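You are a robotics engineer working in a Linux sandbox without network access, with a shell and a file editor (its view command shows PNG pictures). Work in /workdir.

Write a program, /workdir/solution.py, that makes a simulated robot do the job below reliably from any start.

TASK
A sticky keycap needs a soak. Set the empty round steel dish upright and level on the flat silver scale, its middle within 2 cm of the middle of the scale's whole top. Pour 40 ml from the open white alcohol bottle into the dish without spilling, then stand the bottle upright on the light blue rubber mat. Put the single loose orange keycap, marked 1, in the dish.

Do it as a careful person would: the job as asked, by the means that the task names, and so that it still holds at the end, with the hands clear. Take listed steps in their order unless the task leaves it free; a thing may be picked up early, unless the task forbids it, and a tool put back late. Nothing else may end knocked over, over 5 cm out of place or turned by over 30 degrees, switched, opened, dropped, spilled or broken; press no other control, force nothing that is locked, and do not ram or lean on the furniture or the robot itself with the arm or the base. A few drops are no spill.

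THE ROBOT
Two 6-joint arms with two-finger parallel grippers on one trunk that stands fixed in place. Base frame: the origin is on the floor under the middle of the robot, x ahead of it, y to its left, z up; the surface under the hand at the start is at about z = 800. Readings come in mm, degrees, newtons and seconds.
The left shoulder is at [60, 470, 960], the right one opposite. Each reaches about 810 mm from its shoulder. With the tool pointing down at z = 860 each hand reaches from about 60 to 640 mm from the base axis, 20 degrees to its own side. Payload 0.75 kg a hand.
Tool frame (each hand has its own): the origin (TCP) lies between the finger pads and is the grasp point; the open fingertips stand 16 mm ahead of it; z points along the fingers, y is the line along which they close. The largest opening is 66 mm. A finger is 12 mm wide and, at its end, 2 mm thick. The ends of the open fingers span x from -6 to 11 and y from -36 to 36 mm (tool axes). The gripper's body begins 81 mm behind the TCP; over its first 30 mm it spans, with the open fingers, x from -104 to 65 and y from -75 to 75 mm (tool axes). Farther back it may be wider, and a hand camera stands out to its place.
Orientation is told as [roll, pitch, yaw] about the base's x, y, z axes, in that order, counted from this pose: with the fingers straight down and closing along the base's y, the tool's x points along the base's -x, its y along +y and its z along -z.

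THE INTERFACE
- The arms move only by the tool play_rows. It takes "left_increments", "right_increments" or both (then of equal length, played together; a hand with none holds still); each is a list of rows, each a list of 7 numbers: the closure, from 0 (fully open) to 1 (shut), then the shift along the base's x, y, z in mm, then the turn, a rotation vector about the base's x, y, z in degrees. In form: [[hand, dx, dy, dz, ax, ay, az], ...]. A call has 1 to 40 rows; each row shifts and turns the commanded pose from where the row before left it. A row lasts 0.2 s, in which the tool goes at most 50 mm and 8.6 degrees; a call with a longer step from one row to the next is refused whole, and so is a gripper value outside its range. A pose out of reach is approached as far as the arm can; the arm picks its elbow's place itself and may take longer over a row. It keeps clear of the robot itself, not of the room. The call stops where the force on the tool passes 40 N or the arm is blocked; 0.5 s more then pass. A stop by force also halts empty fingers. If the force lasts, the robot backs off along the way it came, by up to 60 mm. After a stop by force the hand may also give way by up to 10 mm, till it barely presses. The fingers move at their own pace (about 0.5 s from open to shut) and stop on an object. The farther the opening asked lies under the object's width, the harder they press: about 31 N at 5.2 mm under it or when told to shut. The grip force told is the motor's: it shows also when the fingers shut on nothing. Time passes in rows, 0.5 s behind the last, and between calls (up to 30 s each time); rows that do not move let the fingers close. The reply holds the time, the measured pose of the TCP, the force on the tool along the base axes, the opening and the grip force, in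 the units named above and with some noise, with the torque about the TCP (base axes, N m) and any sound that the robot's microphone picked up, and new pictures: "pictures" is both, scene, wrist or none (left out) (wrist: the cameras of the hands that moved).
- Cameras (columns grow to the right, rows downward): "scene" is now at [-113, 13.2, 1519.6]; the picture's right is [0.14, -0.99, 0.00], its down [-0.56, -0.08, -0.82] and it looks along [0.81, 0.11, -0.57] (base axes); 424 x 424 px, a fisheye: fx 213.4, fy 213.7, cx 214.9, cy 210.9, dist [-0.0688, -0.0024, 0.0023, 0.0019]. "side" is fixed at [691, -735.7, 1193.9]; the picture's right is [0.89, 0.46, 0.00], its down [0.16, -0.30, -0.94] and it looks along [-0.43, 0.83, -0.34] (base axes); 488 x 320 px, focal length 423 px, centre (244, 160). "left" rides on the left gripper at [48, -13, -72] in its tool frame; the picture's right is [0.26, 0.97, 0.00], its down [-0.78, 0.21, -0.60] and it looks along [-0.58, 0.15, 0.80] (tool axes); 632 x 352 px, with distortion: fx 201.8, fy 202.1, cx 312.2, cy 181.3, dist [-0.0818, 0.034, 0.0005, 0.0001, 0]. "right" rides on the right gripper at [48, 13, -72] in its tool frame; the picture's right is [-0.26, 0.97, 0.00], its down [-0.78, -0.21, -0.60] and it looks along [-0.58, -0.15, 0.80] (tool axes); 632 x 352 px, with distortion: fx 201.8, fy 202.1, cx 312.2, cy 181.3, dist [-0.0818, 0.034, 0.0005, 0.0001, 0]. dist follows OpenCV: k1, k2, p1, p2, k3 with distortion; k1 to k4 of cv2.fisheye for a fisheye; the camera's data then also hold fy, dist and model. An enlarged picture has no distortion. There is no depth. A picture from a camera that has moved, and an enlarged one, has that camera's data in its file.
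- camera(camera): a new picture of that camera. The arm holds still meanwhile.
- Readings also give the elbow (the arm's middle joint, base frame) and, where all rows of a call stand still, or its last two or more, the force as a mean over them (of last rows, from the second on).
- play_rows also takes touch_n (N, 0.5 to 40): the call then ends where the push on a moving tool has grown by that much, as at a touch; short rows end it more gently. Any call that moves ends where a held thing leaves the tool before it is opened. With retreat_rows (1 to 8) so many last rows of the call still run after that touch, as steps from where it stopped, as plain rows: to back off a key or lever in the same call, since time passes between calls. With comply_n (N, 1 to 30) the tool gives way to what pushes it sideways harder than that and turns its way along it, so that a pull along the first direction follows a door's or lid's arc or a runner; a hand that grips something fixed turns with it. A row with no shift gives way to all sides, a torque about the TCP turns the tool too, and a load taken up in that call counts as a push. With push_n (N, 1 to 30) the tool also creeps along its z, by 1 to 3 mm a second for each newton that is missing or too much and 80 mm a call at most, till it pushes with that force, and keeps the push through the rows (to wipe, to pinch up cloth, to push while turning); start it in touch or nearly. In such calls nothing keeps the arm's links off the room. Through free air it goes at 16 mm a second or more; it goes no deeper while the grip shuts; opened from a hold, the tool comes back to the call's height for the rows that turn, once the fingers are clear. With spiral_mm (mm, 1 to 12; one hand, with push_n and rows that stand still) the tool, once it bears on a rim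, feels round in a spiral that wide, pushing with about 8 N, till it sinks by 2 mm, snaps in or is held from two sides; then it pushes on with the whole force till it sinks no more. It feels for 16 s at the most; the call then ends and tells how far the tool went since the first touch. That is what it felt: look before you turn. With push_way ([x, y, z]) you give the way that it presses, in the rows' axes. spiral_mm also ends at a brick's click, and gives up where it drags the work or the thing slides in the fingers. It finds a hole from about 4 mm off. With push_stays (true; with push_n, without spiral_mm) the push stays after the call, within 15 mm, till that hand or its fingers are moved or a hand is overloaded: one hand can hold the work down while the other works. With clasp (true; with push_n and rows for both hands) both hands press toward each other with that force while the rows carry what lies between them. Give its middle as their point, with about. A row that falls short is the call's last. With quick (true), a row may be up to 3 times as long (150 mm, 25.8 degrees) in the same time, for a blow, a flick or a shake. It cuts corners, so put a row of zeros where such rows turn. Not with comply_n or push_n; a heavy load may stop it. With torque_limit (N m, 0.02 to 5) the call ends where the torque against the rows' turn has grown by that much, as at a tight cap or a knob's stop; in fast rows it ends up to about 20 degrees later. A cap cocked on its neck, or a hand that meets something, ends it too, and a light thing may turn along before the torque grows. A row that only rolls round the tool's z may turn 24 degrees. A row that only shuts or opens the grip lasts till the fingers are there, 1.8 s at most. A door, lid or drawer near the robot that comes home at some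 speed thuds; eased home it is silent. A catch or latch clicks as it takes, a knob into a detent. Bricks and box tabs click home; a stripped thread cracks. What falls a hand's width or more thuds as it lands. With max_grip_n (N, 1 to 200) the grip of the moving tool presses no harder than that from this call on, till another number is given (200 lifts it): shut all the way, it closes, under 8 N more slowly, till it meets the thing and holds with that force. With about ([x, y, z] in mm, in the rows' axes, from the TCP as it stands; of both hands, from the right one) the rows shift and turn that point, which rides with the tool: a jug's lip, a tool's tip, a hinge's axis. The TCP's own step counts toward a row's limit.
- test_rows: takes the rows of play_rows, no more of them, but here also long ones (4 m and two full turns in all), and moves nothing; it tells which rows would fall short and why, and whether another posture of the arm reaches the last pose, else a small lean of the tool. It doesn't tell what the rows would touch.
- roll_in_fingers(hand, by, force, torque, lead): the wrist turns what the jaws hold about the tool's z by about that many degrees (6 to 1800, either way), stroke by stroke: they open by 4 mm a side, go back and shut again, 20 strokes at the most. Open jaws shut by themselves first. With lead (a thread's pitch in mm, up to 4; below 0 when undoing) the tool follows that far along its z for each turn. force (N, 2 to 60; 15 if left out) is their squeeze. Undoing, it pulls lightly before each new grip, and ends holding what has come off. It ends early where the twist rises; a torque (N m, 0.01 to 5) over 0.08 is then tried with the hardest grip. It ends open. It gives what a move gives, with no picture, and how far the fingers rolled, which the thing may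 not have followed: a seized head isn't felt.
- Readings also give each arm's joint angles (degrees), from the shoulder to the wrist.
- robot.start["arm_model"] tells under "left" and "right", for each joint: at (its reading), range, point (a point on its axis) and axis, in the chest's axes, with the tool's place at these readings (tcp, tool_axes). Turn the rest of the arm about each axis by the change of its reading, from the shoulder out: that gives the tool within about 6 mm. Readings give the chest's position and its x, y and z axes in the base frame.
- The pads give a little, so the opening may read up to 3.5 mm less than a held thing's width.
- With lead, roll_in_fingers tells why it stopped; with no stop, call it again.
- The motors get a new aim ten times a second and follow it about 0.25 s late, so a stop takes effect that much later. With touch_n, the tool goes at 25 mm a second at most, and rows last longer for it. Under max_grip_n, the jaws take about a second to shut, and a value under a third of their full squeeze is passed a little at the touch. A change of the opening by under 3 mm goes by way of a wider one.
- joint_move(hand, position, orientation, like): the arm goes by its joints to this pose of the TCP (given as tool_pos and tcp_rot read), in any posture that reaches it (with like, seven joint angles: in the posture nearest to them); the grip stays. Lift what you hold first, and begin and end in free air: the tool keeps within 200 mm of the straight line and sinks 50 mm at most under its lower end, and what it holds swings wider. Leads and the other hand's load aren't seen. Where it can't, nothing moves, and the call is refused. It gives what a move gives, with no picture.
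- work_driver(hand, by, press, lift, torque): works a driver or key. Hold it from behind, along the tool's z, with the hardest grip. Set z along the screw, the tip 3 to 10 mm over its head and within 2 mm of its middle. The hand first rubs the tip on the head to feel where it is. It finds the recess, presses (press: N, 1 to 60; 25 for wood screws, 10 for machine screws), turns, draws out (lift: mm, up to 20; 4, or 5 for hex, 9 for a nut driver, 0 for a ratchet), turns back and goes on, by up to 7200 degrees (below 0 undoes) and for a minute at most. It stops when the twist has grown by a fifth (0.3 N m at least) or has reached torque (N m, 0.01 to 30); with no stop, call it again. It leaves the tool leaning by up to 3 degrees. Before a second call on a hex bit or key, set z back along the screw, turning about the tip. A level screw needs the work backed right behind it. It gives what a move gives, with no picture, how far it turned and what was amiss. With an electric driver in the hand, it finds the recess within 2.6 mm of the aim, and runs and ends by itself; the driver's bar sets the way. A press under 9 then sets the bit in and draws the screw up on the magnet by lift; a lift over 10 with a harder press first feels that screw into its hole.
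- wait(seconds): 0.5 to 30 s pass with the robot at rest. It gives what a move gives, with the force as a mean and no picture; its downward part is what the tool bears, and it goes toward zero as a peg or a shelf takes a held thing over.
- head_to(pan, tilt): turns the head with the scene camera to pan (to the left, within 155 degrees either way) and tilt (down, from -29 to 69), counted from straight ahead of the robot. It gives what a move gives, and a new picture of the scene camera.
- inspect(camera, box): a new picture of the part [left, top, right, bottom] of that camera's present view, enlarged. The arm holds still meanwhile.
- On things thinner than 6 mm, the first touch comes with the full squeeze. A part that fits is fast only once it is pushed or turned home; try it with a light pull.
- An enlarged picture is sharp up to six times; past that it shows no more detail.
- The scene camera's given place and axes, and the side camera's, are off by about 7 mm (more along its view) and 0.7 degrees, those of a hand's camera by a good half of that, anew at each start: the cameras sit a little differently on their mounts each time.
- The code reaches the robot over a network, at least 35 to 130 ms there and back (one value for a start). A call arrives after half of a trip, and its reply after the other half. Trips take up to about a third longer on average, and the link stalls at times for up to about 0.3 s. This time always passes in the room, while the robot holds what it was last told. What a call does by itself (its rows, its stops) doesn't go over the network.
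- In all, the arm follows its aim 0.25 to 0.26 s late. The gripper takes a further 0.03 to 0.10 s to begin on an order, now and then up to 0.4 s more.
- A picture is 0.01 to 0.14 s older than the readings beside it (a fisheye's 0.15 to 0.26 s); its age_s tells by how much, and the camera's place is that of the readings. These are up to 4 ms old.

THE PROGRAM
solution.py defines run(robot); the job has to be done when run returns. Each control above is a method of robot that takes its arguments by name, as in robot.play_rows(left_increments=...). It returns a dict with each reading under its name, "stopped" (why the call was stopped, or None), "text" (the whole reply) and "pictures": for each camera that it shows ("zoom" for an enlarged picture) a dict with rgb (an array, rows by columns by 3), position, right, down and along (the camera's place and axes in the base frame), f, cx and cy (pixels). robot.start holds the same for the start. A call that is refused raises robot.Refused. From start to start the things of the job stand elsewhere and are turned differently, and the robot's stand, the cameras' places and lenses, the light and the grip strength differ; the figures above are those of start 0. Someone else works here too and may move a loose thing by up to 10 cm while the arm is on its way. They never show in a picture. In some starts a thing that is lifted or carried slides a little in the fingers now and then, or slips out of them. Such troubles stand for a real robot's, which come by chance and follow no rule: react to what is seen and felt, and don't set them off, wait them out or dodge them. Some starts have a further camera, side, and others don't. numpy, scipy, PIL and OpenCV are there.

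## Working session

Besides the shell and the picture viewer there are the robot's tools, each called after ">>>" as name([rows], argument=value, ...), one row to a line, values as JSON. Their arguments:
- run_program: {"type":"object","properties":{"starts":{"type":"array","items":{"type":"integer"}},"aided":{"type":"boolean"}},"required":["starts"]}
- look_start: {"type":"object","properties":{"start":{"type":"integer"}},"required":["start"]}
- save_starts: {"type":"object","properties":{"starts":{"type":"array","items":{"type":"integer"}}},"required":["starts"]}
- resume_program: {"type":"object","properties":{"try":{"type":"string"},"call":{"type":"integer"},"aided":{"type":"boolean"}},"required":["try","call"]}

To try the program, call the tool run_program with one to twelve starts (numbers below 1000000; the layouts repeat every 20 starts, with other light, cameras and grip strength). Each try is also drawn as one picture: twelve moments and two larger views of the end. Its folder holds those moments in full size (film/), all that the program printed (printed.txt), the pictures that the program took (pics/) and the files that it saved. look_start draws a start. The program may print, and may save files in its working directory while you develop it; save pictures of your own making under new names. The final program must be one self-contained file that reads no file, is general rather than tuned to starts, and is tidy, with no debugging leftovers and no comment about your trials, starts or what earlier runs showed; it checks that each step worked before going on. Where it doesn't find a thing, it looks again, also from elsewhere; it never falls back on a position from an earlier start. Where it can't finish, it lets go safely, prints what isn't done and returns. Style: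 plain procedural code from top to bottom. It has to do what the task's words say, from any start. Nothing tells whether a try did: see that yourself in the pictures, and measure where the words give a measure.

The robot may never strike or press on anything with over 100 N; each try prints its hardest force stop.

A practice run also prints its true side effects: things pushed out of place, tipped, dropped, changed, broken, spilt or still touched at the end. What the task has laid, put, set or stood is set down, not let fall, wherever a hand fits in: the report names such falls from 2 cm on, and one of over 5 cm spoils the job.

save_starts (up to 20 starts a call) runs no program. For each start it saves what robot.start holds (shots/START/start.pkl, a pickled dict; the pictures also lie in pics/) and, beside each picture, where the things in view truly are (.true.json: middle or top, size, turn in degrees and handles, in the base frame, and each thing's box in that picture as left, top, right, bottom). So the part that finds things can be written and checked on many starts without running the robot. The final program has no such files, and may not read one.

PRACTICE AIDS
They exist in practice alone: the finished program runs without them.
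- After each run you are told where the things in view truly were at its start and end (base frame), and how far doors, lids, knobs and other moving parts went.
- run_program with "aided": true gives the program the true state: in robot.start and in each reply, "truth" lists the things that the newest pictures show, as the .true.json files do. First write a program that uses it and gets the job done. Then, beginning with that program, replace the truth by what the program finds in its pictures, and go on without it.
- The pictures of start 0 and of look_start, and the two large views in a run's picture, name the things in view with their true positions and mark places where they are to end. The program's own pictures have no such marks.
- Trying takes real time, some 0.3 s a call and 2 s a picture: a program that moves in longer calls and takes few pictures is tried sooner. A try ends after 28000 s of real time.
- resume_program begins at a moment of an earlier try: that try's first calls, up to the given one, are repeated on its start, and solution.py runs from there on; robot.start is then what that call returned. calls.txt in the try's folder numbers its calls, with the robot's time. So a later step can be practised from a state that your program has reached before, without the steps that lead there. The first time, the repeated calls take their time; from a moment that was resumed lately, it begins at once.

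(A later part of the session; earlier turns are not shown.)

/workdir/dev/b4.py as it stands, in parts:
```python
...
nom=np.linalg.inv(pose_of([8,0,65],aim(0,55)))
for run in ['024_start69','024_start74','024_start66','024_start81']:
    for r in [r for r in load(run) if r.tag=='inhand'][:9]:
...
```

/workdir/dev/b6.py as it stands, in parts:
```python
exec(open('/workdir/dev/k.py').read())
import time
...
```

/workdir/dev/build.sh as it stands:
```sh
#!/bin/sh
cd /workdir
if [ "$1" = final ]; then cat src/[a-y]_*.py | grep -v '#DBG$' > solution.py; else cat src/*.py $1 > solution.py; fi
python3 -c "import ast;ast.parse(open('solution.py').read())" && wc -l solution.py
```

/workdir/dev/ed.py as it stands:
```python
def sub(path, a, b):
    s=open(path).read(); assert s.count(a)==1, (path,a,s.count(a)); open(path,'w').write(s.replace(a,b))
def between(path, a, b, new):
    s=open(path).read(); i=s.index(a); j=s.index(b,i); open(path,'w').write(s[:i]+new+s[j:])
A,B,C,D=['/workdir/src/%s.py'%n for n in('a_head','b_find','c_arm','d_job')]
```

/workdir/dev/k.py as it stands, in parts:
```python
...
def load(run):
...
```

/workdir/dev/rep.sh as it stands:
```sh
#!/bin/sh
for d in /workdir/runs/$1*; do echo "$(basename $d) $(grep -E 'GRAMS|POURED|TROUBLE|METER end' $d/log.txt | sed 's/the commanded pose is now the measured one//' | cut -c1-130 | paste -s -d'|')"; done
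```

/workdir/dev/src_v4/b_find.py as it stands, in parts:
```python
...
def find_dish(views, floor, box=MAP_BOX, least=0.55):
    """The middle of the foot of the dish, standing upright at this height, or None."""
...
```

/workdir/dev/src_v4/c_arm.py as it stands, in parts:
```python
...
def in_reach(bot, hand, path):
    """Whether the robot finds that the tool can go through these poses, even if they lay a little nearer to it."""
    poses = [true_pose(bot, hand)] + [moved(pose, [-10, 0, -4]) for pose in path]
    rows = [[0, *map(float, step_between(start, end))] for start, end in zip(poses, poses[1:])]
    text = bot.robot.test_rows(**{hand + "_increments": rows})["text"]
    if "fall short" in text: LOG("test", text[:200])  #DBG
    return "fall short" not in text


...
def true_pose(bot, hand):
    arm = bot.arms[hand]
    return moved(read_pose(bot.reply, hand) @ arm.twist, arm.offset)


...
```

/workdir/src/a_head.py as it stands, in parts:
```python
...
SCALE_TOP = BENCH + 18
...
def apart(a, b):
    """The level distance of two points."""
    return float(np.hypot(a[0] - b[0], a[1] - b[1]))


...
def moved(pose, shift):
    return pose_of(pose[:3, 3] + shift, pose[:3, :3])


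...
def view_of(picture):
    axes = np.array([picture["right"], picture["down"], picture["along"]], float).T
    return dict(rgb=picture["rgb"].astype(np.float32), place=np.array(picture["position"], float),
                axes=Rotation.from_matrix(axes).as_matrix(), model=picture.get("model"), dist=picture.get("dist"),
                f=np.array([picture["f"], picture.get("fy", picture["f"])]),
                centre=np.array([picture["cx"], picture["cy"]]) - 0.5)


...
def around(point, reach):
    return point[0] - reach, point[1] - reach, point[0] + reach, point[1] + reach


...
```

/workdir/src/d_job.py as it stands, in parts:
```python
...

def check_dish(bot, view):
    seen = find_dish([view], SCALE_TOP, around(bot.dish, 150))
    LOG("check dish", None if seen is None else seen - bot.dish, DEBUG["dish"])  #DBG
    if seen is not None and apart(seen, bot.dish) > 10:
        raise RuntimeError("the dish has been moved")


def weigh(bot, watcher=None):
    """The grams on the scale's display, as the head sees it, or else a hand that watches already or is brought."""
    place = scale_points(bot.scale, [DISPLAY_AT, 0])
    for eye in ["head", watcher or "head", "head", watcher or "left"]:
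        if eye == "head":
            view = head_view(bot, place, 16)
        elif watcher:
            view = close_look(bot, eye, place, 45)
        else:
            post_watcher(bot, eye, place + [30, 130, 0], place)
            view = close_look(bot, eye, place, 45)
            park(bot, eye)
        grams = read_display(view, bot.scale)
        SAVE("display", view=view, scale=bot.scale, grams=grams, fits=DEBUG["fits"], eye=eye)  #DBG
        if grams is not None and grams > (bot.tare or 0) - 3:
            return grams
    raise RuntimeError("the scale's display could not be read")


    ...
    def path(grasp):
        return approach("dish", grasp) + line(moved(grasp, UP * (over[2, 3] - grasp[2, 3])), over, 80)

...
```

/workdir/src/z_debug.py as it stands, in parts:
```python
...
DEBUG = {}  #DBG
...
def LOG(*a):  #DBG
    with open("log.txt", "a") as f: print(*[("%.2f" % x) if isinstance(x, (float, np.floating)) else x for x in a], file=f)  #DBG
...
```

View /workdir/dev/o.png

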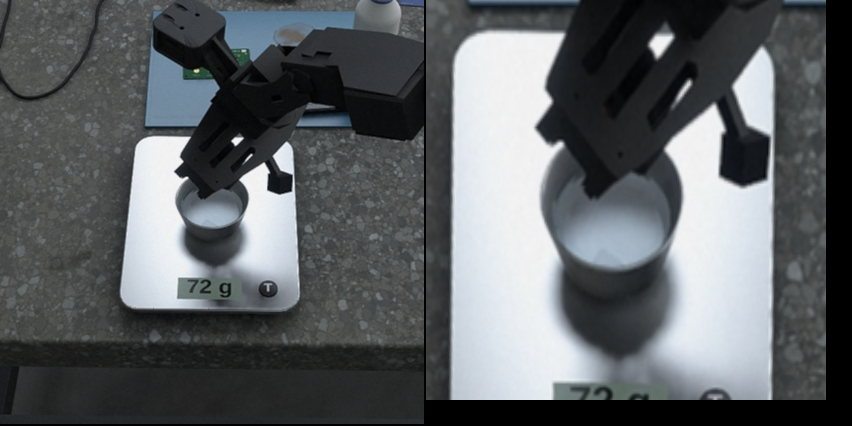

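```bash
cd /workdir && cat > dev/e.py <<'EOF'
exec(open('/workdir/dev/ed.py').read())
between(D,'def check_dish(','def weigh(','''def check_dish(bot, view):
    """Makes sure that the dish, where it shows, has not left its place. The scale mirrors it, so near comes first."""
    seen = find_dish([view], SCALE_TOP, around(bot.dish, 48), 0.38)
    LOG("check dish near", None if seen is None else seen - bot.dish, DEBUG["dish"])  #DBG
    seen = find_dish([view], SCALE_TOP, around(bot.dish, 150), 0.65) if seen is None else seen
    LOG("check dish", None if seen is None else seen - bot.dish, DEBUG["dish"])  #DBG
    if seen is not None and apart(seen, bot.dish) > 10:
        raise RuntimeError("the dish has been moved")


''')
sub(C,'''    poses = [true_pose(bot, hand)] + [moved(pose, [-10, 0, -4]) for pose in path]
''','''    picks = np.linspace(0, len(path) - 1, min(len(path), 39)).round().astype(int)
    poses = [true_pose(bot, hand)] + [moved(path[pick], [-10, 0, -4]) for pick in picks]
''')
EOF
python3 dev/e.py && python3 - <<'EOF'
exec(open('/workdir/dev/k.py').read())
import json,glob
f='/workdir/runs/026_start74/pics/1089_zoom.png'
d=json.load(open(f.replace('.png','.json'))); d['rgb']=cv2.imread(f)[...,::-1]
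v=view_of(d)
S=[r for r in load('026_start74') if r.tag in('survey','watch')]
D=[r for r in S if r.tag=='watch'][-1].dish
print(D,find_dish([v],818,around(D,48),0.1),DEBUG['dish'])
for run in ['024_start66','024_start68','024_start70','024_start72','024_start81','026_start67']:
    out=[]
    for r in load(run):
        if r.tag=='watch':
            for view in (r.view,):
                s=find_dish([view],818,around(r.dish,48),0.0); q=DEBUG['dish']
                s2=find_dish([view],818,around(r.dish,150),0.0); q2=DEBUG['dish']
                out.append('%.2f/%.0f;%.2f/%.0f'%(q,apart(s,r.dish),q2,apart(s2,r.dish)))
    print(run,*out)
EOF
```

```text
[402.7  14.1 818. ] [403.   20.9 818. ] 0.61Traceback (most recent call last):
  File "<stdin>", line 16, in <module>
  File "<string>", line 101, in apart
TypeError: 'NoneType' object is not subscriptable
```

```bash
cd /workdir && python3 - <<'EOF'
exec(open('/workdir/dev/k.py').read())
for run in ['024_start66','024_start68','024_start70','024_start72','024_start81','026_start67']:
    out=[]
    for r in load(run):
        if r.tag=='watch':
            for view in (r.view,):
                s=find_dish([view],818,around(r.dish,48),-1); q=DEBUG['dish']
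                s2=find_dish([view],818,around(r.dish,150),-1); q2=DEBUG['dish']
                out.append('%.2f/%.0f;%.2f/%.0f'%(q,apart(s,r.dish),q2,apart(s2,r.dish)))
    print(run,*out)
EOF
```

```text
024_start66 0.33/4;0.33/4 0.71/3;0.71/3 0.62/1;0.62/1 0.57/2;0.57/2 0.57/3;0.57/3 0.60/5;0.60/5 0.55/2;0.55/2 0.55/1;0.55/1 0.53/2;0.53/2 0.54/4;0.54/4 0.52/4;0.52/4 0.00/71;0.00/215 0.00/71;0.15/167 0.00/71;0.15/139
024_start68 0.29/3;0.29/3 0.66/3;0.66/3 0.62/4;0.62/4 0.56/4;0.56/4 0.59/4;0.59/4 0.59/3;0.59/3 0.59/4;0.59/4 0.56/4;0.56/4 0.55/4;0.55/4 0.55/4;0.55/4 0.46/4;0.46/4 0.00/71;0.00/215 0.00/71;0.20/169 0.00/71;0.15/141
024_start70 0.74/2;0.74/2 0.71/1;0.71/1 0.66/2;0.66/2 0.60/2;0.60/2 0.56/2;0.56/2 0.49/2;0.49/2 0.54/2;0.54/2 0.52/2;0.52/2 0.56/2;0.56/2 0.54/2;0.54/2 0.53/2;0.53/2 0.00/71;0.00/197 0.00/71;0.14/162 0.00/71;0.21/113
024_start72 0.74/3;0.74/3 0.70/4;0.70/4 0.62/4;0.62/4 0.62/3;0.62/3 0.64/3;0.64/3 0.66/4;0.66/4 0.58/3;0.58/3 0.69/3;0.69/3 0.65/4;0.65/4 0.68/3;0.68/3 0.68/3;0.68/3 0.00/71;0.00/202 0.00/71;0.17/163 0.00/71;0.28/119
024_start81 0.16/26;0.35/70 0.69/4;0.69/4 0.66/3;0.66/3 0.55/4;0.55/4 0.54/2;0.54/2 0.53/4;0.53/4 0.59/4;0.59/4 0.56/4;0.56/4 0.56/4;0.56/4 0.56/4;0.56/4 0.49/4;0.49/4 0.42/4;0.42/4 0.00/71;0.01/213 0.00/71;0.14/138 0.00/71;0.22/100 0.00/71;0.00/215 0.00/71;0.00/182 0.00/71;0.19/177
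026_start67 0.71/4;0.71/4 0.72/3;0.72/3 0.60/4;0.60/4 0.53/3;0.53/3 0.53/2;0.53/2 0.59/4;0.59/4 0.59/4;0.59/4 0.59/3;0.59/3 0.56/3;0.56/3 0.53/3;0.53/3 0.53/3;0.53/3
```

```bash
cd /workdir && dev/build.sh
```

```text
1315 solution.py
```

>>> run_program(starts=[82,83,84,85,86,87,88,89,90,91,92,93])

```text
start 82: the program ran to its end; ended at 501 s after 459 calls; force stops 0; side effects: none; picture: runs/027_start82/film.png
truly, at the start (base frame, mm): rinsing dish middle [253.0, 344.0, 815.0], turned 18.0 degrees; parts scale pan top [368.0, 70.0, 818.0], turned -90.0 degrees; alcohol bottle middle [268.0, -244.0, 864.0], turned 173.0 degrees; silicone mat middle [590.0, 0.0, 801.0], turned -89.0 degrees; number keycap middle [330.0, -200.0, 804.0], turned -90.0 degrees; dish top [253.0, 344.0, 804.0], turned 18.0 degrees; parts scale tare button middle [264.0, 15.0, 819.0], slid to -0.0 (shut 0.0, open 2.0); parts scale middle [350.0, 70.0, 809.0], turned -90.0 degrees; board brush middle [515.0, -50.0, 807.0], turned -84.0 degrees; lid middle [630.0, 440.0, 808.0], turned -90.0 degrees; iron lead middle [677.0, 282.0, 807.0]; green row board middle [590.0, 70.0, 805.0], turned -87.0 degrees; lid middle [720.0, 440.0, 845.0], turned -90.0 degrees; flux jar middle [720.0, 440.0, 824.0], turned -90.0 degrees; pair of tweezers middle [600.0, -213.0, 804.0], turned -6.0 degrees; leg middle [592.0, -217.0, 804.0], turned to -0.0 degrees (shut 0.0, open 4.0)
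truly, at the end (base frame, mm): rinsing dish middle [350.0, 71.0, 833.0], turned 33.0 degrees; parts scale pan top [368.0, 70.0, 818.0], turned -90.0 degrees; alcohol bottle middle [581.0, -102.0, 867.0], turned 156.0 degrees; silicone mat middle [590.0, 0.0, 801.0], turned -89.0 degrees; number keycap middle [351.0, 77.0, 826.0], turned -29.0 degrees; dish top [350.0, 71.0, 822.0], turned 33.0 degrees
truly, parts that move: parts scale tare button slides from 0 (shut) to 2 (open) mm: -0 at the start, -0 to -0 on the way, -0 at the end; leg turns from 0 (shut) to 4 (open) degrees: -0 at the start, -0 to -0 on the way, -0 at the end; solder spool turns from 0 (shut) to 360 (open) degrees: 0 at the start, 0 to 0 on the way, 0 at the end; reflow plate dial turns from 0 (shut) to 180 (open) degrees: 0 at the start, 0 to 0 on the way, 0 at the end
All is done.

start 83: the program ran to its end; ended at 488 s after 415 calls; force stops 0; side effects: none; picture: runs/027_start83/film.png
truly, at the start (base frame, mm): rinsing dish middle [324.0, 324.0, 815.0], turned 40.0 degrees; parts scale pan top [368.0, 120.0, 818.0], turned -90.0 degrees; alcohol bottle middle [401.0, -97.0, 864.0], turned 175.0 degrees; silicone mat middle [590.0, 50.0, 801.0], turned -89.0 degrees; number keycap middle [330.0, -150.0, 804.0], turned -90.0 degrees; dish top [324.0, 324.0, 804.0], turned 40.0 degrees; parts scale tare button middle [264.0, 65.0, 819.0], slid to -0.0 (shut 0.0, open 2.0); parts scale middle [350.0, 120.0, 809.0], turned -90.0 degrees; board brush middle [515.0, 0.0, 807.0], turned -84.0 degrees; pair of tweezers middle [600.0, -163.0, 804.0], turned -6.0 degrees; leg middle [592.0, -167.0, 804.0], turned to -0.0 degrees (shut 0.0, open 4.0); green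 row board middle [590.0, 120.0, 805.0], turned -87.0 degrees
truly, at the end (base frame, mm): rinsing dish middle [349.0, 117.0, 833.0], turned 17.0 degrees; parts scale pan top [368.0, 120.0, 818.0], turned -90.0 degrees; alcohol bottle middle [582.0, -53.0, 867.0], turned 168.0 degrees; silicone mat middle [590.0, 50.0, 801.0], turned -89.0 degrees; number keycap middle [352.0, 123.0, 826.0], turned -114.0 degrees; dish top [349.0, 117.0, 822.0], turned 17.0 degrees
truly, parts that move: parts scale tare button slides from 0 (shut) to 2 (open) mm: -0 at the start, -0 to -0 on the way, -0 at the end; leg turns from 0 (shut) to 4 (open) degrees: -0 at the start, -0 to -0 on the way, -0 at the end; solder spool turns from 0 (shut) to 360 (open) degrees: 0 at the start, 0 to 0 on the way, 0 at the end; reflow plate dial turns from 0 (shut) to 180 (open) degrees: 0 at the start, 0 to 0 on the way, 0 at the end
All is done.

start 84: the program ran to its end; ended at 624 s after 525 calls; force stops 0; side effects: none; picture: runs/027_start84/film.png
truly, at the start (base frame, mm): rinsing dish middle [441.0, 299.0, 815.0], turned -179.0 degrees; parts scale pan top [368.0, 70.0, 818.0], turned -90.0 degrees; alcohol bottle middle [265.0, -223.0, 864.0], turned 150.0 degrees; silicone mat middle [590.0, 0.0, 801.0], turned -89.0 degrees; number keycap middle [330.0, -200.0, 804.0], turned -90.0 degrees; dish top [441.0, 299.0, 804.0], turned -179.0 degrees; parts scale tare button middle [264.0, 15.0, 819.0], slid to -0.0 (shut 0.0, open 2.0); parts scale middle [350.0, 70.0, 809.0], turned -90.0 degrees; board brush middle [515.0, -50.0, 807.0], turned -84.0 degrees; green row board middle [590.0, 70.0, 805.0], turned -87.0 degrees; pair of tweezers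 middle [600.0, -213.0, 804.0], turned -6.0 degrees; leg middle [592.0, -217.0, 804.0], turned to -0.0 degrees (shut 0.0, open 4.0)
truly, at the end (base frame, mm): rinsing dish middle [346.0, 69.0, 833.0], turned 139.0 degrees; parts scale pan top [368.0, 70.0, 818.0], turned -90.0 degrees; alcohol bottle middle [582.0, -104.0, 867.0], turned 137.0 degrees; silicone mat middle [590.0, 0.0, 801.0], turned -89.0 degrees; number keycap middle [349.0, 74.0, 826.0], turned -120.0 degrees; dish top [346.0, 69.0, 822.0], turned 139.0 degrees
truly, parts that move: parts scale tare button slides from 0 (shut) to 2 (open) mm: -0 at the start, -0 to -0 on the way, -0 at the end; leg turns from 0 (shut) to 4 (open) degrees: -0 at the start, -0 to -0 on the way, -0 at the end; solder spool turns from 0 (shut) to 360 (open) degrees: 0 at the start, 0 to 0 on the way, 0 at the end; reflow plate dial turns from 0 (shut) to 180 (open) degrees: 0 at the start, 0 to 0 on the way, 0 at the end
Trouble: the dish was not where it had been seen
Trouble: the hand could not be brought to the bottle
All is done.

start 85: the program ran to its end; ended at 497 s after 460 calls; force stops 0; side effects: none; picture: runs/027_start85/film.png
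truly, at the start (base frame, mm): rinsing dish middle [290.0, 281.0, 815.0], turned -146.0 degrees; parts scale pan top [368.0, 70.0, 818.0], turned -90.0 degrees; alcohol bottle middle [266.0, -208.0, 864.0], turned -15.0 degrees; silicone mat middle [590.0, 0.0, 801.0], turned -89.0 degrees; number keycap middle [330.0, -200.0, 804.0], turned -90.0 degrees; dish top [290.0, 281.0, 804.0], turned -146.0 degrees; parts scale tare button middle [264.0, 15.0, 819.0], slid to -0.0 (shut 0.0, open 2.0); parts scale middle [350.0, 70.0, 809.0], turned -90.0 degrees; board brush middle [515.0, -50.0, 807.0], turned -84.0 degrees; green row board middle [590.0, 70.0, 805.0], turned -87.0 degrees; pair of tweezers middle [600.0, -213.0, 804.0], turned -6.0 degrees; leg middle [592.0, -217.0, 804.0], turned to -0.0 degrees (shut 0.0, open 4.0)
truly, at the end (base frame, mm): rinsing dish middle [349.0, 69.0, 833.0], turned -162.0 degrees; parts scale pan top [368.0, 70.0, 818.0], turned -90.0 degrees; alcohol bottle middle [582.0, -104.0, 867.0], turned -36.0 degrees; silicone mat middle [590.0, 0.0, 801.0], turned -89.0 degrees; number keycap middle [352.0, 74.0, 826.0], turned -118.0 degrees; dish top [349.0, 69.0, 822.0], turned -162.0 degrees
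truly, parts that move: parts scale tare button slides from 0 (shut) to 2 (open) mm: -0 at the start, -0 to -0 on the way, -0 at the end; leg turns from 0 (shut) to 4 (open) degrees: -0 at the start, -0 to -0 on the way, -0 at the end; solder spool turns from 0 (shut) to 360 (open) degrees: 0 at the start, 0 to 0 on the way, 0 at the end; reflow plate dial turns from 0 (shut) to 180 (open) degrees: 0 at the start, 0 to 0 on the way, 0 at the end
All is done.

start 86: the program ran to its end; ended at 504 s after 474 calls; force stops 0; side effects: none; picture: runs/027_start86/film.png
truly, at the start (base frame, mm): rinsing dish middle [307.0, 303.0, 815.0], turned 34.0 degrees; parts scale pan top [368.0, 70.0, 818.0], turned -90.0 degrees; alcohol bottle middle [385.0, -172.0, 864.0], turned 26.0 degrees; silicone mat middle [590.0, 0.0, 801.0], turned -89.0 degrees; number keycap middle [330.0, -200.0, 804.0], turned -90.0 degrees; dish top [307.0, 303.0, 804.0], turned 34.0 degrees; parts scale tare button middle [264.0, 15.0, 819.0], slid to -0.0 (shut 0.0, open 2.0); parts scale middle [350.0, 70.0, 809.0], turned -90.0 degrees; board brush middle [515.0, -50.0, 807.0], turned -84.0 degrees; pair of tweezers middle [600.0, -212.0, 804.0], turned -6.0 degrees; leg middle [592.0, -217.0, 804.0], turned to -0.0 degrees (shut 0.0, open 4.0); green row board middle [590.0, 70.0, 805.0], turned -87.0 degrees; iron lead middle [677.0, 282.0, 807.0]; lid middle [630.0, 440.0, 808.0], turned -90.0 degrees
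truly, at the end (base frame, mm): rinsing dish middle [350.0, 70.0, 833.0], turned -1.0 degrees; parts scale pan top [368.0, 70.0, 818.0], turned -90.0 degrees; alcohol bottle middle [581.0, -102.0, 867.0], turned 15.0 degrees; silicone mat middle [590.0, 0.0, 801.0], turned -89.0 degrees; number keycap middle [350.0, 77.0, 826.0], turned -36.0 degrees; dish top [350.0, 70.0, 822.0], turned -1.0 degrees
truly, parts that move: parts scale tare button slides from 0 (shut) to 2 (open) mm: -0 at the start, -0 to -0 on the way, -0 at the end; leg turns from 0 (shut) to 4 (open) degrees: -0 at the start, -0 to -0 on the way, -0 at the end; solder spool turns from 0 (shut) to 360 (open) degrees: 0 at the start, 0 to 0 on the way, 0 at the end; reflow plate dial turns from 0 (shut) to 180 (open) degrees: 0 at the start, 0 to 0 on the way, 0 at the end
Trouble: the dish was not where it had been seen
All is done.

start 87: the program ran to its end; ended at 497 s after 454 calls; force stops 0; side effects: none; picture: runs/027_start87/film.png
truly, at the start (base frame, mm): rinsing dish middle [340.0, 260.0, 815.0], turned -166.0 degrees; parts scale pan top [368.0, 20.0, 818.0], turned -90.0 degrees; alcohol bottle middle [264.0, -168.0, 864.0], turned -115.0 degrees; silicone mat middle [590.0, -50.0, 801.0], turned -89.0 degrees; number keycap middle [330.0, -250.0, 804.0], turned -90.0 degrees; dish top [340.0, 260.0, 804.0], turned -166.0 degrees; parts scale tare button middle [264.0, -35.0, 819.0], slid to -0.0 (shut 0.0, open 2.0); parts scale middle [350.0, 20.0, 809.0], turned -90.0 degrees; board brush middle [515.0, -100.0, 807.0], turned -84.0 degrees; green row board middle [590.0, 20.0, 805.0], turned -87.0 degrees; iron lead middle [677.0, 232.0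, 807.0]; lid middle [630.0, 390.0, 808.0], turned -90.0 degrees; lid middle [720.0, 390.0, 845.0], turned -90.0 degrees
truly, at the end (base frame, mm): rinsing dish middle [348.0, 19.0, 833.0], turned 170.0 degrees; parts scale pan top [368.0, 20.0, 818.0], turned -90.0 degrees; alcohol bottle middle [583.0, -152.0, 867.0], turned -144.0 degrees; silicone mat middle [590.0, -50.0, 801.0], turned -89.0 degrees; number keycap middle [346.0, 24.0, 826.0], turned -28.0 degrees; dish top [348.0, 19.0, 822.0], turned 170.0 degrees
truly, parts that move: parts scale tare button slides from 0 (shut) to 2 (open) mm: -0 at the start, -0 to -0 on the way, -0 at the end; leg turns from 0 (shut) to 4 (open) degrees: -0 at the start, -0 to -0 on the way, -0 at the end; solder spool turns from 0 (shut) to 360 (open) degrees: 0 at the start, 0 to 0 on the way, 0 at the end; reflow plate dial turns from 0 (shut) to 180 (open) degrees: 0 at the start, 0 to 0 on the way, 0 at the end
All is done.

start 88: the program ran to its end; ended at 488 s after 466 calls; force stops 0; side effects: none; picture: runs/027_start88/film.png
truly, at the start (base frame, mm): rinsing dish middle [435.0, 409.0, 815.0], turned 39.0 degrees; parts scale pan top [368.0, 120.0, 818.0], turned -90.0 degrees; alcohol bottle middle [442.0, -128.0, 864.0], turned -7.0 degrees; silicone mat middle [590.0, 50.0, 801.0], turned -89.0 degrees; number keycap middle [330.0, -150.0, 804.0], turned -90.0 degrees; dish top [435.0, 409.0, 804.0], turned 39.0 degrees; parts scale tare button middle [264.0, 65.0, 819.0], slid to -0.0 (shut 0.0, open 2.0); parts scale middle [350.0, 120.0, 809.0], turned -90.0 degrees; board brush middle [515.0, 0.0, 807.0], turned -84.0 degrees; pair of tweezers middle [600.0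, -162.0, 804.0], turned -6.0 degrees; leg middle [592.0, -167.0, 804.0], turned to -0.0 degrees (shut 0.0, open 4.0); green row board middle [590.0, 120.0, 805.0], turned -87.0 degrees; iron lead middle [677.0, 332.0, 807.0]; wrapped left keyboard case middle [594.0, -364.0, 827.0], turned -90.0 degrees
truly, at the end (base frame, mm): rinsing dish middle [347.0, 121.0, 833.0], turned 3.0 degrees; parts scale pan top [368.0, 120.0, 818.0], turned -90.0 degrees; alcohol bottle middle [580.0, -53.0, 867.0], turned -16.0 degrees; silicone mat middle [590.0, 50.0, 801.0], turned -89.0 degrees; number keycap middle [346.0, 127.0, 826.0], turned -113.0 degrees; dish top [347.0, 121.0, 822.0], turned 3.0 degrees
truly, parts that move: parts scale tare button slides from 0 (shut) to 2 (open) mm: -0 at the start, -0 to -0 on the way, -0 at the end; leg turns from 0 (shut) to 4 (open) degrees: -0 at the start, -0 to -0 on the way, -0 at the end; solder spool turns from 0 (shut) to 360 (open) degrees: 0 at the start, 0 to 0 on the way, 0 at the end; reflow plate dial turns from 0 (shut) to 180 (open) degrees: 0 at the start, 0 to 0 on the way, 0 at the end
All is done.

start 89: the program ran to its end; ended at 504 s after 454 calls; force stops 0; side effects: none; picture: runs/027_start89/film.png
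truly, at the start (base frame, mm): rinsing dish middle [359.0, 293.0, 815.0], turned -25.0 degrees; parts scale pan top [368.0, 20.0, 818.0], turned -90.0 degrees; alcohol bottle middle [248.0, -237.0, 864.0], turned 178.0 degrees; silicone mat middle [590.0, -50.0, 801.0], turned -89.0 degrees; number keycap middle [330.0, -250.0, 804.0], turned -90.0 degrees; dish top [359.0, 293.0, 804.0], turned -25.0 degrees; parts scale tare button middle [264.0, -35.0, 819.0], slid to -0.0 (shut 0.0, open 2.0); parts scale middle [350.0, 20.0, 809.0], turned -90.0 degrees; board brush middle [515.0, -100.0, 807.0], turned -84.0 degrees; green row board middle [590.0, 20.0, 805.0], turned -87.0 degrees
truly, at the end (base frame, mm): rinsing dish middle [348.0, 20.0, 833.0], turned -50.0 degrees; parts scale pan top [368.0, 20.0, 818.0], turned -90.0 degrees; alcohol bottle middle [582.0, -154.0, 867.0], turned 156.0 degrees; silicone mat middle [590.0, -50.0, 801.0], turned -89.0 degrees; number keycap middle [352.0, 23.0, 826.0], turned -32.0 degrees; dish top [348.0, 20.0, 822.0], turned -50.0 degrees
truly, parts that move: parts scale tare button slides from 0 (shut) to 2 (open) mm: -0 at the start, -0 to -0 on the way, -0 at the end; leg turns from 0 (shut) to 4 (open) degrees: -0 at the start, -0 to -0 on the way, -0 at the end; solder spool turns from 0 (shut) to 360 (open) degrees: 0 at the start, 0 to 0 on the way, 0 at the end; reflow plate dial turns from 0 (shut) to 180 (open) degrees: 0 at the start, 0 to 0 on the way, 0 at the end
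All is done.

start 90: the program ran to its end; ended at 466 s after 447 calls; force stops 0; side effects: none; picture: runs/027_start90/film.png
truly, at the start (base frame, mm): rinsing dish middle [282.0, 368.0, 815.0], turned -96.0 degrees; parts scale pan top [368.0, 70.0, 818.0], turned -90.0 degrees; alcohol bottle middle [240.0, -73.0, 864.0], turned 52.0 degrees; silicone mat middle [590.0, 0.0, 801.0], turned -89.0 degrees; number keycap middle [330.0, -200.0, 804.0], turned -90.0 degrees; dish top [282.0, 368.0, 804.0], turned -96.0 degrees; parts scale tare button middle [264.0, 15.0, 819.0], slid to -0.0 (shut 0.0, open 2.0); parts scale middle [350.0, 70.0, 809.0], turned -90.0 degrees; board brush middle [515.0, -50.0, 807.0], turned -84.0 degrees; pair of tweezers middle [600.0, -213.0, 804.0], turned -6.0 degrees; leg middle [592.0, -217.0, 804.0], turned to -0.0 degrees (shut 0.0, open 4.0); green row board middle [590.0, 70.0, 805.0], turned -87.0 degrees; iron lead middle [677.0, 282.0, 807.0]; lid middle [630.0, 440.0, 808.0], turned -90.0 degrees
truly, at the end (base frame, mm): rinsing dish middle [348.0, 69.0, 833.0], turned -96.0 degrees; parts scale pan top [368.0, 70.0, 818.0], turned -90.0 degrees; alcohol bottle middle [582.0, -104.0, 867.0], turned 17.0 degrees; silicone mat middle [590.0, 0.0, 801.0], turned -89.0 degrees; number keycap middle [352.0, 75.0, 826.0], turned -27.0 degrees; dish top [348.0, 69.0, 822.0], turned -96.0 degrees
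truly, parts that move: parts scale tare button slides from 0 (shut) to 2 (open) mm: -0 at the start, -0 to -0 on the way, -0 at the end; leg turns from 0 (shut) to 4 (open) degrees: -0 at the start, -0 to -0 on the way, -0 at the end; solder spool turns from 0 (shut) to 360 (open) degrees: 0 at the start, 0 to 0 on the way, 0 at the end; reflow plate dial turns from 0 (shut) to 180 (open) degrees: 0 at the start, 0 to 0 on the way, 0 at the end
All is done.

start 91: the program ran to its end; ended at 474 s after 465 calls; force stops 0; side effects: none; picture: runs/027_start91/film.png
truly, at the start (base frame, mm): rinsing dish middle [256.0, 267.0, 815.0], turned 69.0 degrees; parts scale pan top [368.0, 70.0, 818.0], turned -90.0 degrees; alcohol bottle middle [327.0, -253.0, 864.0], turned 97.0 degrees; silicone mat middle [590.0, 0.0, 801.0], turned -89.0 degrees; number keycap middle [330.0, -200.0, 804.0], turned -90.0 degrees; dish top [256.0, 267.0, 804.0], turned 69.0 degrees; parts scale tare button middle [264.0, 15.0, 819.0], slid to -0.0 (shut 0.0, open 2.0); parts scale middle [350.0, 70.0, 809.0], turned -90.0 degrees; board brush middle [515.0, -50.0, 807.0], turned -84.0 degrees; pair of tweezers middle [600.0, -213.0, 804.0], turned -6.0 degrees; leg middle [592.0, -217.0, 804.0], turned to -0.0 degrees (shut 0.0, open 4.0); green row board middle [590.0, 70.0, 805.0], turned -87.0 degrees
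truly, at the end (base frame, mm): rinsing dish middle [347.0, 70.0, 833.0], turned 59.0 degrees; parts scale pan top [368.0, 70.0, 818.0], turned -90.0 degrees; alcohol bottle middle [580.0, -106.0, 867.0], turned 88.0 degrees; silicone mat middle [590.0, 0.0, 801.0], turned -89.0 degrees; dish top [347.0, 70.0, 822.0], turned 59.0 degrees
truly, parts that move: parts scale tare button slides from 0 (shut) to 2 (open) mm: -0 at the start, -0 to -0 on the way, -0 at the end; leg turns from 0 (shut) to 4 (open) degrees: -0 at the start, -0 to -0 on the way, -0 at the end; solder spool turns from 0 (shut) to 360 (open) degrees: 0 at the start, 0 to 0 on the way, 0 at the end; reflow plate switch turns from -12 (shut) to 12 (open) degrees: -12 at the start, -12 to -12 on the way, -12 at the end; reflow plate dial turns from 0 (shut) to 180 (open) degrees: 0 at the start, 0 to 0 on the way, 0 at the end
All is done.

start 92: the program ran to its end; ended at 466 s after 462 calls; force stops 0; side effects: none; picture: runs/027_start92/film.png
truly, at the start (base frame, mm): rinsing dish middle [446.0, 312.0, 815.0], turned 168.0 degrees; parts scale pan top [368.0, 70.0, 818.0], turned -90.0 degrees; alcohol bottle middle [314.0, -115.0, 864.0], turned 154.0 degrees; silicone mat middle [590.0, 0.0, 801.0], turned -89.0 degrees; number keycap middle [330.0, -200.0, 804.0], turned -90.0 degrees; dish top [446.0, 312.0, 804.0], turned 168.0 degrees; parts scale tare button middle [264.0, 15.0, 819.0], slid to -0.0 (shut 0.0, open 2.0); parts scale middle [350.0, 70.0, 809.0], turned -90.0 degrees; board brush middle [515.0, -50.0, 807.0], turned -84.0 degrees; pair of tweezers middle [600.0, -212.0, 804.0], turned -6.0 degrees; leg middle [592.0, -217.0, 804.0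], turned to -0.0 degrees (shut 0.0, open 4.0); green row board middle [590.0, 70.0, 805.0], turned -87.0 degrees; iron lead middle [677.0, 282.0, 807.0]; lid middle [630.0, 440.0, 808.0], turned -90.0 degrees
truly, at the end (base frame, mm): rinsing dish middle [348.0, 68.0, 833.0], turned 138.0 degrees; parts scale pan top [368.0, 70.0, 818.0], turned -90.0 degrees; alcohol bottle middle [582.0, -100.0, 867.0], turned 130.0 degrees; silicone mat middle [590.0, 0.0, 801.0], turned -89.0 degrees; number keycap middle [352.0, 72.0, 826.0], turned -29.0 degrees; dish top [348.0, 68.0, 822.0], turned 138.0 degrees
truly, parts that move: parts scale tare button slides from 0 (shut) to 2 (open) mm: -0 at the start, -0 to -0 on the way, -0 at the end; leg turns from 0 (shut) to 4 (open) degrees: -0 at the start, -0 to -0 on the way, -0 at the end; solder spool turns from 0 (shut) to 360 (open) degrees: 0 at the start, 0 to 0 on the way, 0 at the end; reflow plate dial turns from 0 (shut) to 180 (open) degrees: 0 at the start, 0 to 0 on the way, 0 at the end
All is done.

start 93: the program ran to its end; ended at 459 s after 405 calls; force stops 0; side effects: none; picture: runs/027_start93/film.png
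truly, at the start (base frame, mm): rinsing dish middle [379.0, 323.0, 815.0], turned -83.0 degrees; parts scale pan top [368.0, 70.0, 818.0], turned -90.0 degrees; alcohol bottle middle [421.0, -86.0, 864.0], turned 31.0 degrees; silicone mat middle [590.0, 0.0, 801.0], turned -89.0 degrees; number keycap middle [330.0, -200.0, 804.0], turned -90.0 degrees; dish top [379.0, 323.0, 804.0], turned -83.0 degrees; parts scale tare button middle [264.0, 15.0, 819.0], slid to -0.0 (shut 0.0, open 2.0); parts scale middle [350.0, 70.0, 809.0], turned -90.0 degrees; board brush middle [515.0, -50.0, 807.0], turned -84.0 degrees; pair of tweezers middle [600.0, -213.0, 804.0], turned -6.0 degrees; leg middle [592.0, -217.0, 804.0], turned to -0.0 degrees (shut 0.0, open 4.0); green row board middle [590.0, 70.0, 805.0], turned -87.0 degrees
truly, at the end (base frame, mm): rinsing dish middle [346.0, 71.0, 833.0], turned -112.0 degrees; parts scale pan top [368.0, 70.0, 818.0], turned -90.0 degrees; alcohol bottle middle [601.0, -102.0, 867.0], turned 13.0 degrees; silicone mat middle [590.0, 0.0, 801.0], turned -89.0 degrees; number keycap middle [349.0, 69.0, 826.0], turned -29.0 degrees; dish top [346.0, 71.0, 822.0], turned -112.0 degrees
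truly, parts that move: parts scale tare button slides from 0 (shut) to 2 (open) mm: -0 at the start, -0 to -0 on the way, -0 at the end; leg turns from 0 (shut) to 4 (open) degrees: -0 at the start, -0 to -0 on the way, -0 at the end; solder spool turns from 0 (shut) to 360 (open) degrees: 0 at the start, 0 to 0 on the way, 0 at the end; reflow plate switch turns from -12 (shut) to 12 (open) degrees: -12 at the start, -12 to -12 on the way, -12 at the end; reflow plate dial turns from 0 (shut) to 180 (open) degrees: 0 at the start, 0 to 0 on the way, 0 at the end
All is done.
```

```bash
cd /workdir; dev/rep.sh 027 | sed 's/METER end[^|]*|//' ; grep -nE 'take bottle|TROUBLE' runs/027_start84/log.txt | cut -c1-170; grep redness runs/027_start91/log.txt; ls runs/027_start91 runs/027_start91/film
```

```text
027_start82 POURED 32|GRAMS 31 497.00
027_start83 POURED 31|GRAMS 32 483.70
027_start84 TROUBLE the dish was not where it had been seen|TROUBLE the hand could not be brought to the bottle|POURED 30|GRAMS 32 620.50
027_start85 POURED 30|GRAMS 31 493.10
027_start86 TROUBLE the dish was not where it had been seen|POURED 32|GRAMS 34 500.60
027_start87 POURED 32|GRAMS 34 493.40
027_start88 POURED 32|GRAMS 33 484.70
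027_start89 POURED 30|GRAMS 31 500.80
027_start90 POURED 31|GRAMS 32 462.70
027_start91 POURED 33|GRAMS 34 470.80
027_start92 POURED 32|GRAMS 34 463.00
027_start93 POURED 30|GRAMS 32 454.50
18:TROUBLE the dish was not where it had been seen
123:take bottle 0 [ 265.2 -218.7  800. ] [ 265.2 -216.2  799.5] 0.87
126:take bottle 1 [ 265.2 -216.2  799.5] [ 264.7 -218.2  800. ] 0.85
130:take bottle 2 [ 264.7 -218.2  800. ] [ 265.2 -218.2  800.5] 0.82
137:take bottle 2 [ 265.2 -218.2  800.5] [ 265.2 -218.2  800. ] 0.77
144:take bottle 2 [ 265.2 -218.2  800. ] [ 265.2 -218.7  800. ] 0.76
151:take bottle 2 [ 265.2 -218.7  800. ] [ 265.2 -218.2  800.5] 0.83
158:take bottle 2 [ 265.2 -218.2  800.5] [ 265.2 -218.2  800. ] 0.74
165:take bottle 2 [ 265.2 -218.2  800. ] [ 265.2 -218.2  800. ] 0.83
172:take bottle 2 [ 265.2 -218.2  800. ] [ 265.2 -218.2  800. ] 0.76
175:TROUBLE the hand could not be brought to the bottle
189:take bottle 0 [ 265.2 -218.7  800. ] [ 265.2 -217.2  800. ] 0.81
192:take bottle 1 [ 265.2 -217.2  800. ] [ 265.2 -217.7  800. ] 0.82
196:take bottle 2 [ 265.2 -217.7  800. ] [ 265.2 -218.2  800. ] 0.78
199:take bottle 2 [ 265.2 -218.2  800. ] [ 265.2 -218.2  800.5] 0.83
redness [0, 0, 0]
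redness [282, 172, 1]
runs/027_start91:
calls.txt
film
film.png
keep.pkl
log.txt
pics
printed.txt
solution.py

runs/027_start91/film:
00_0s.png
01_23s.png
02_46s.png
03_66s.png
04_90s.png
05_123s.png
06_162s.png
07_202s.png
08_251s.png
09_311s.png
10_387s.png
11_474s.png
```

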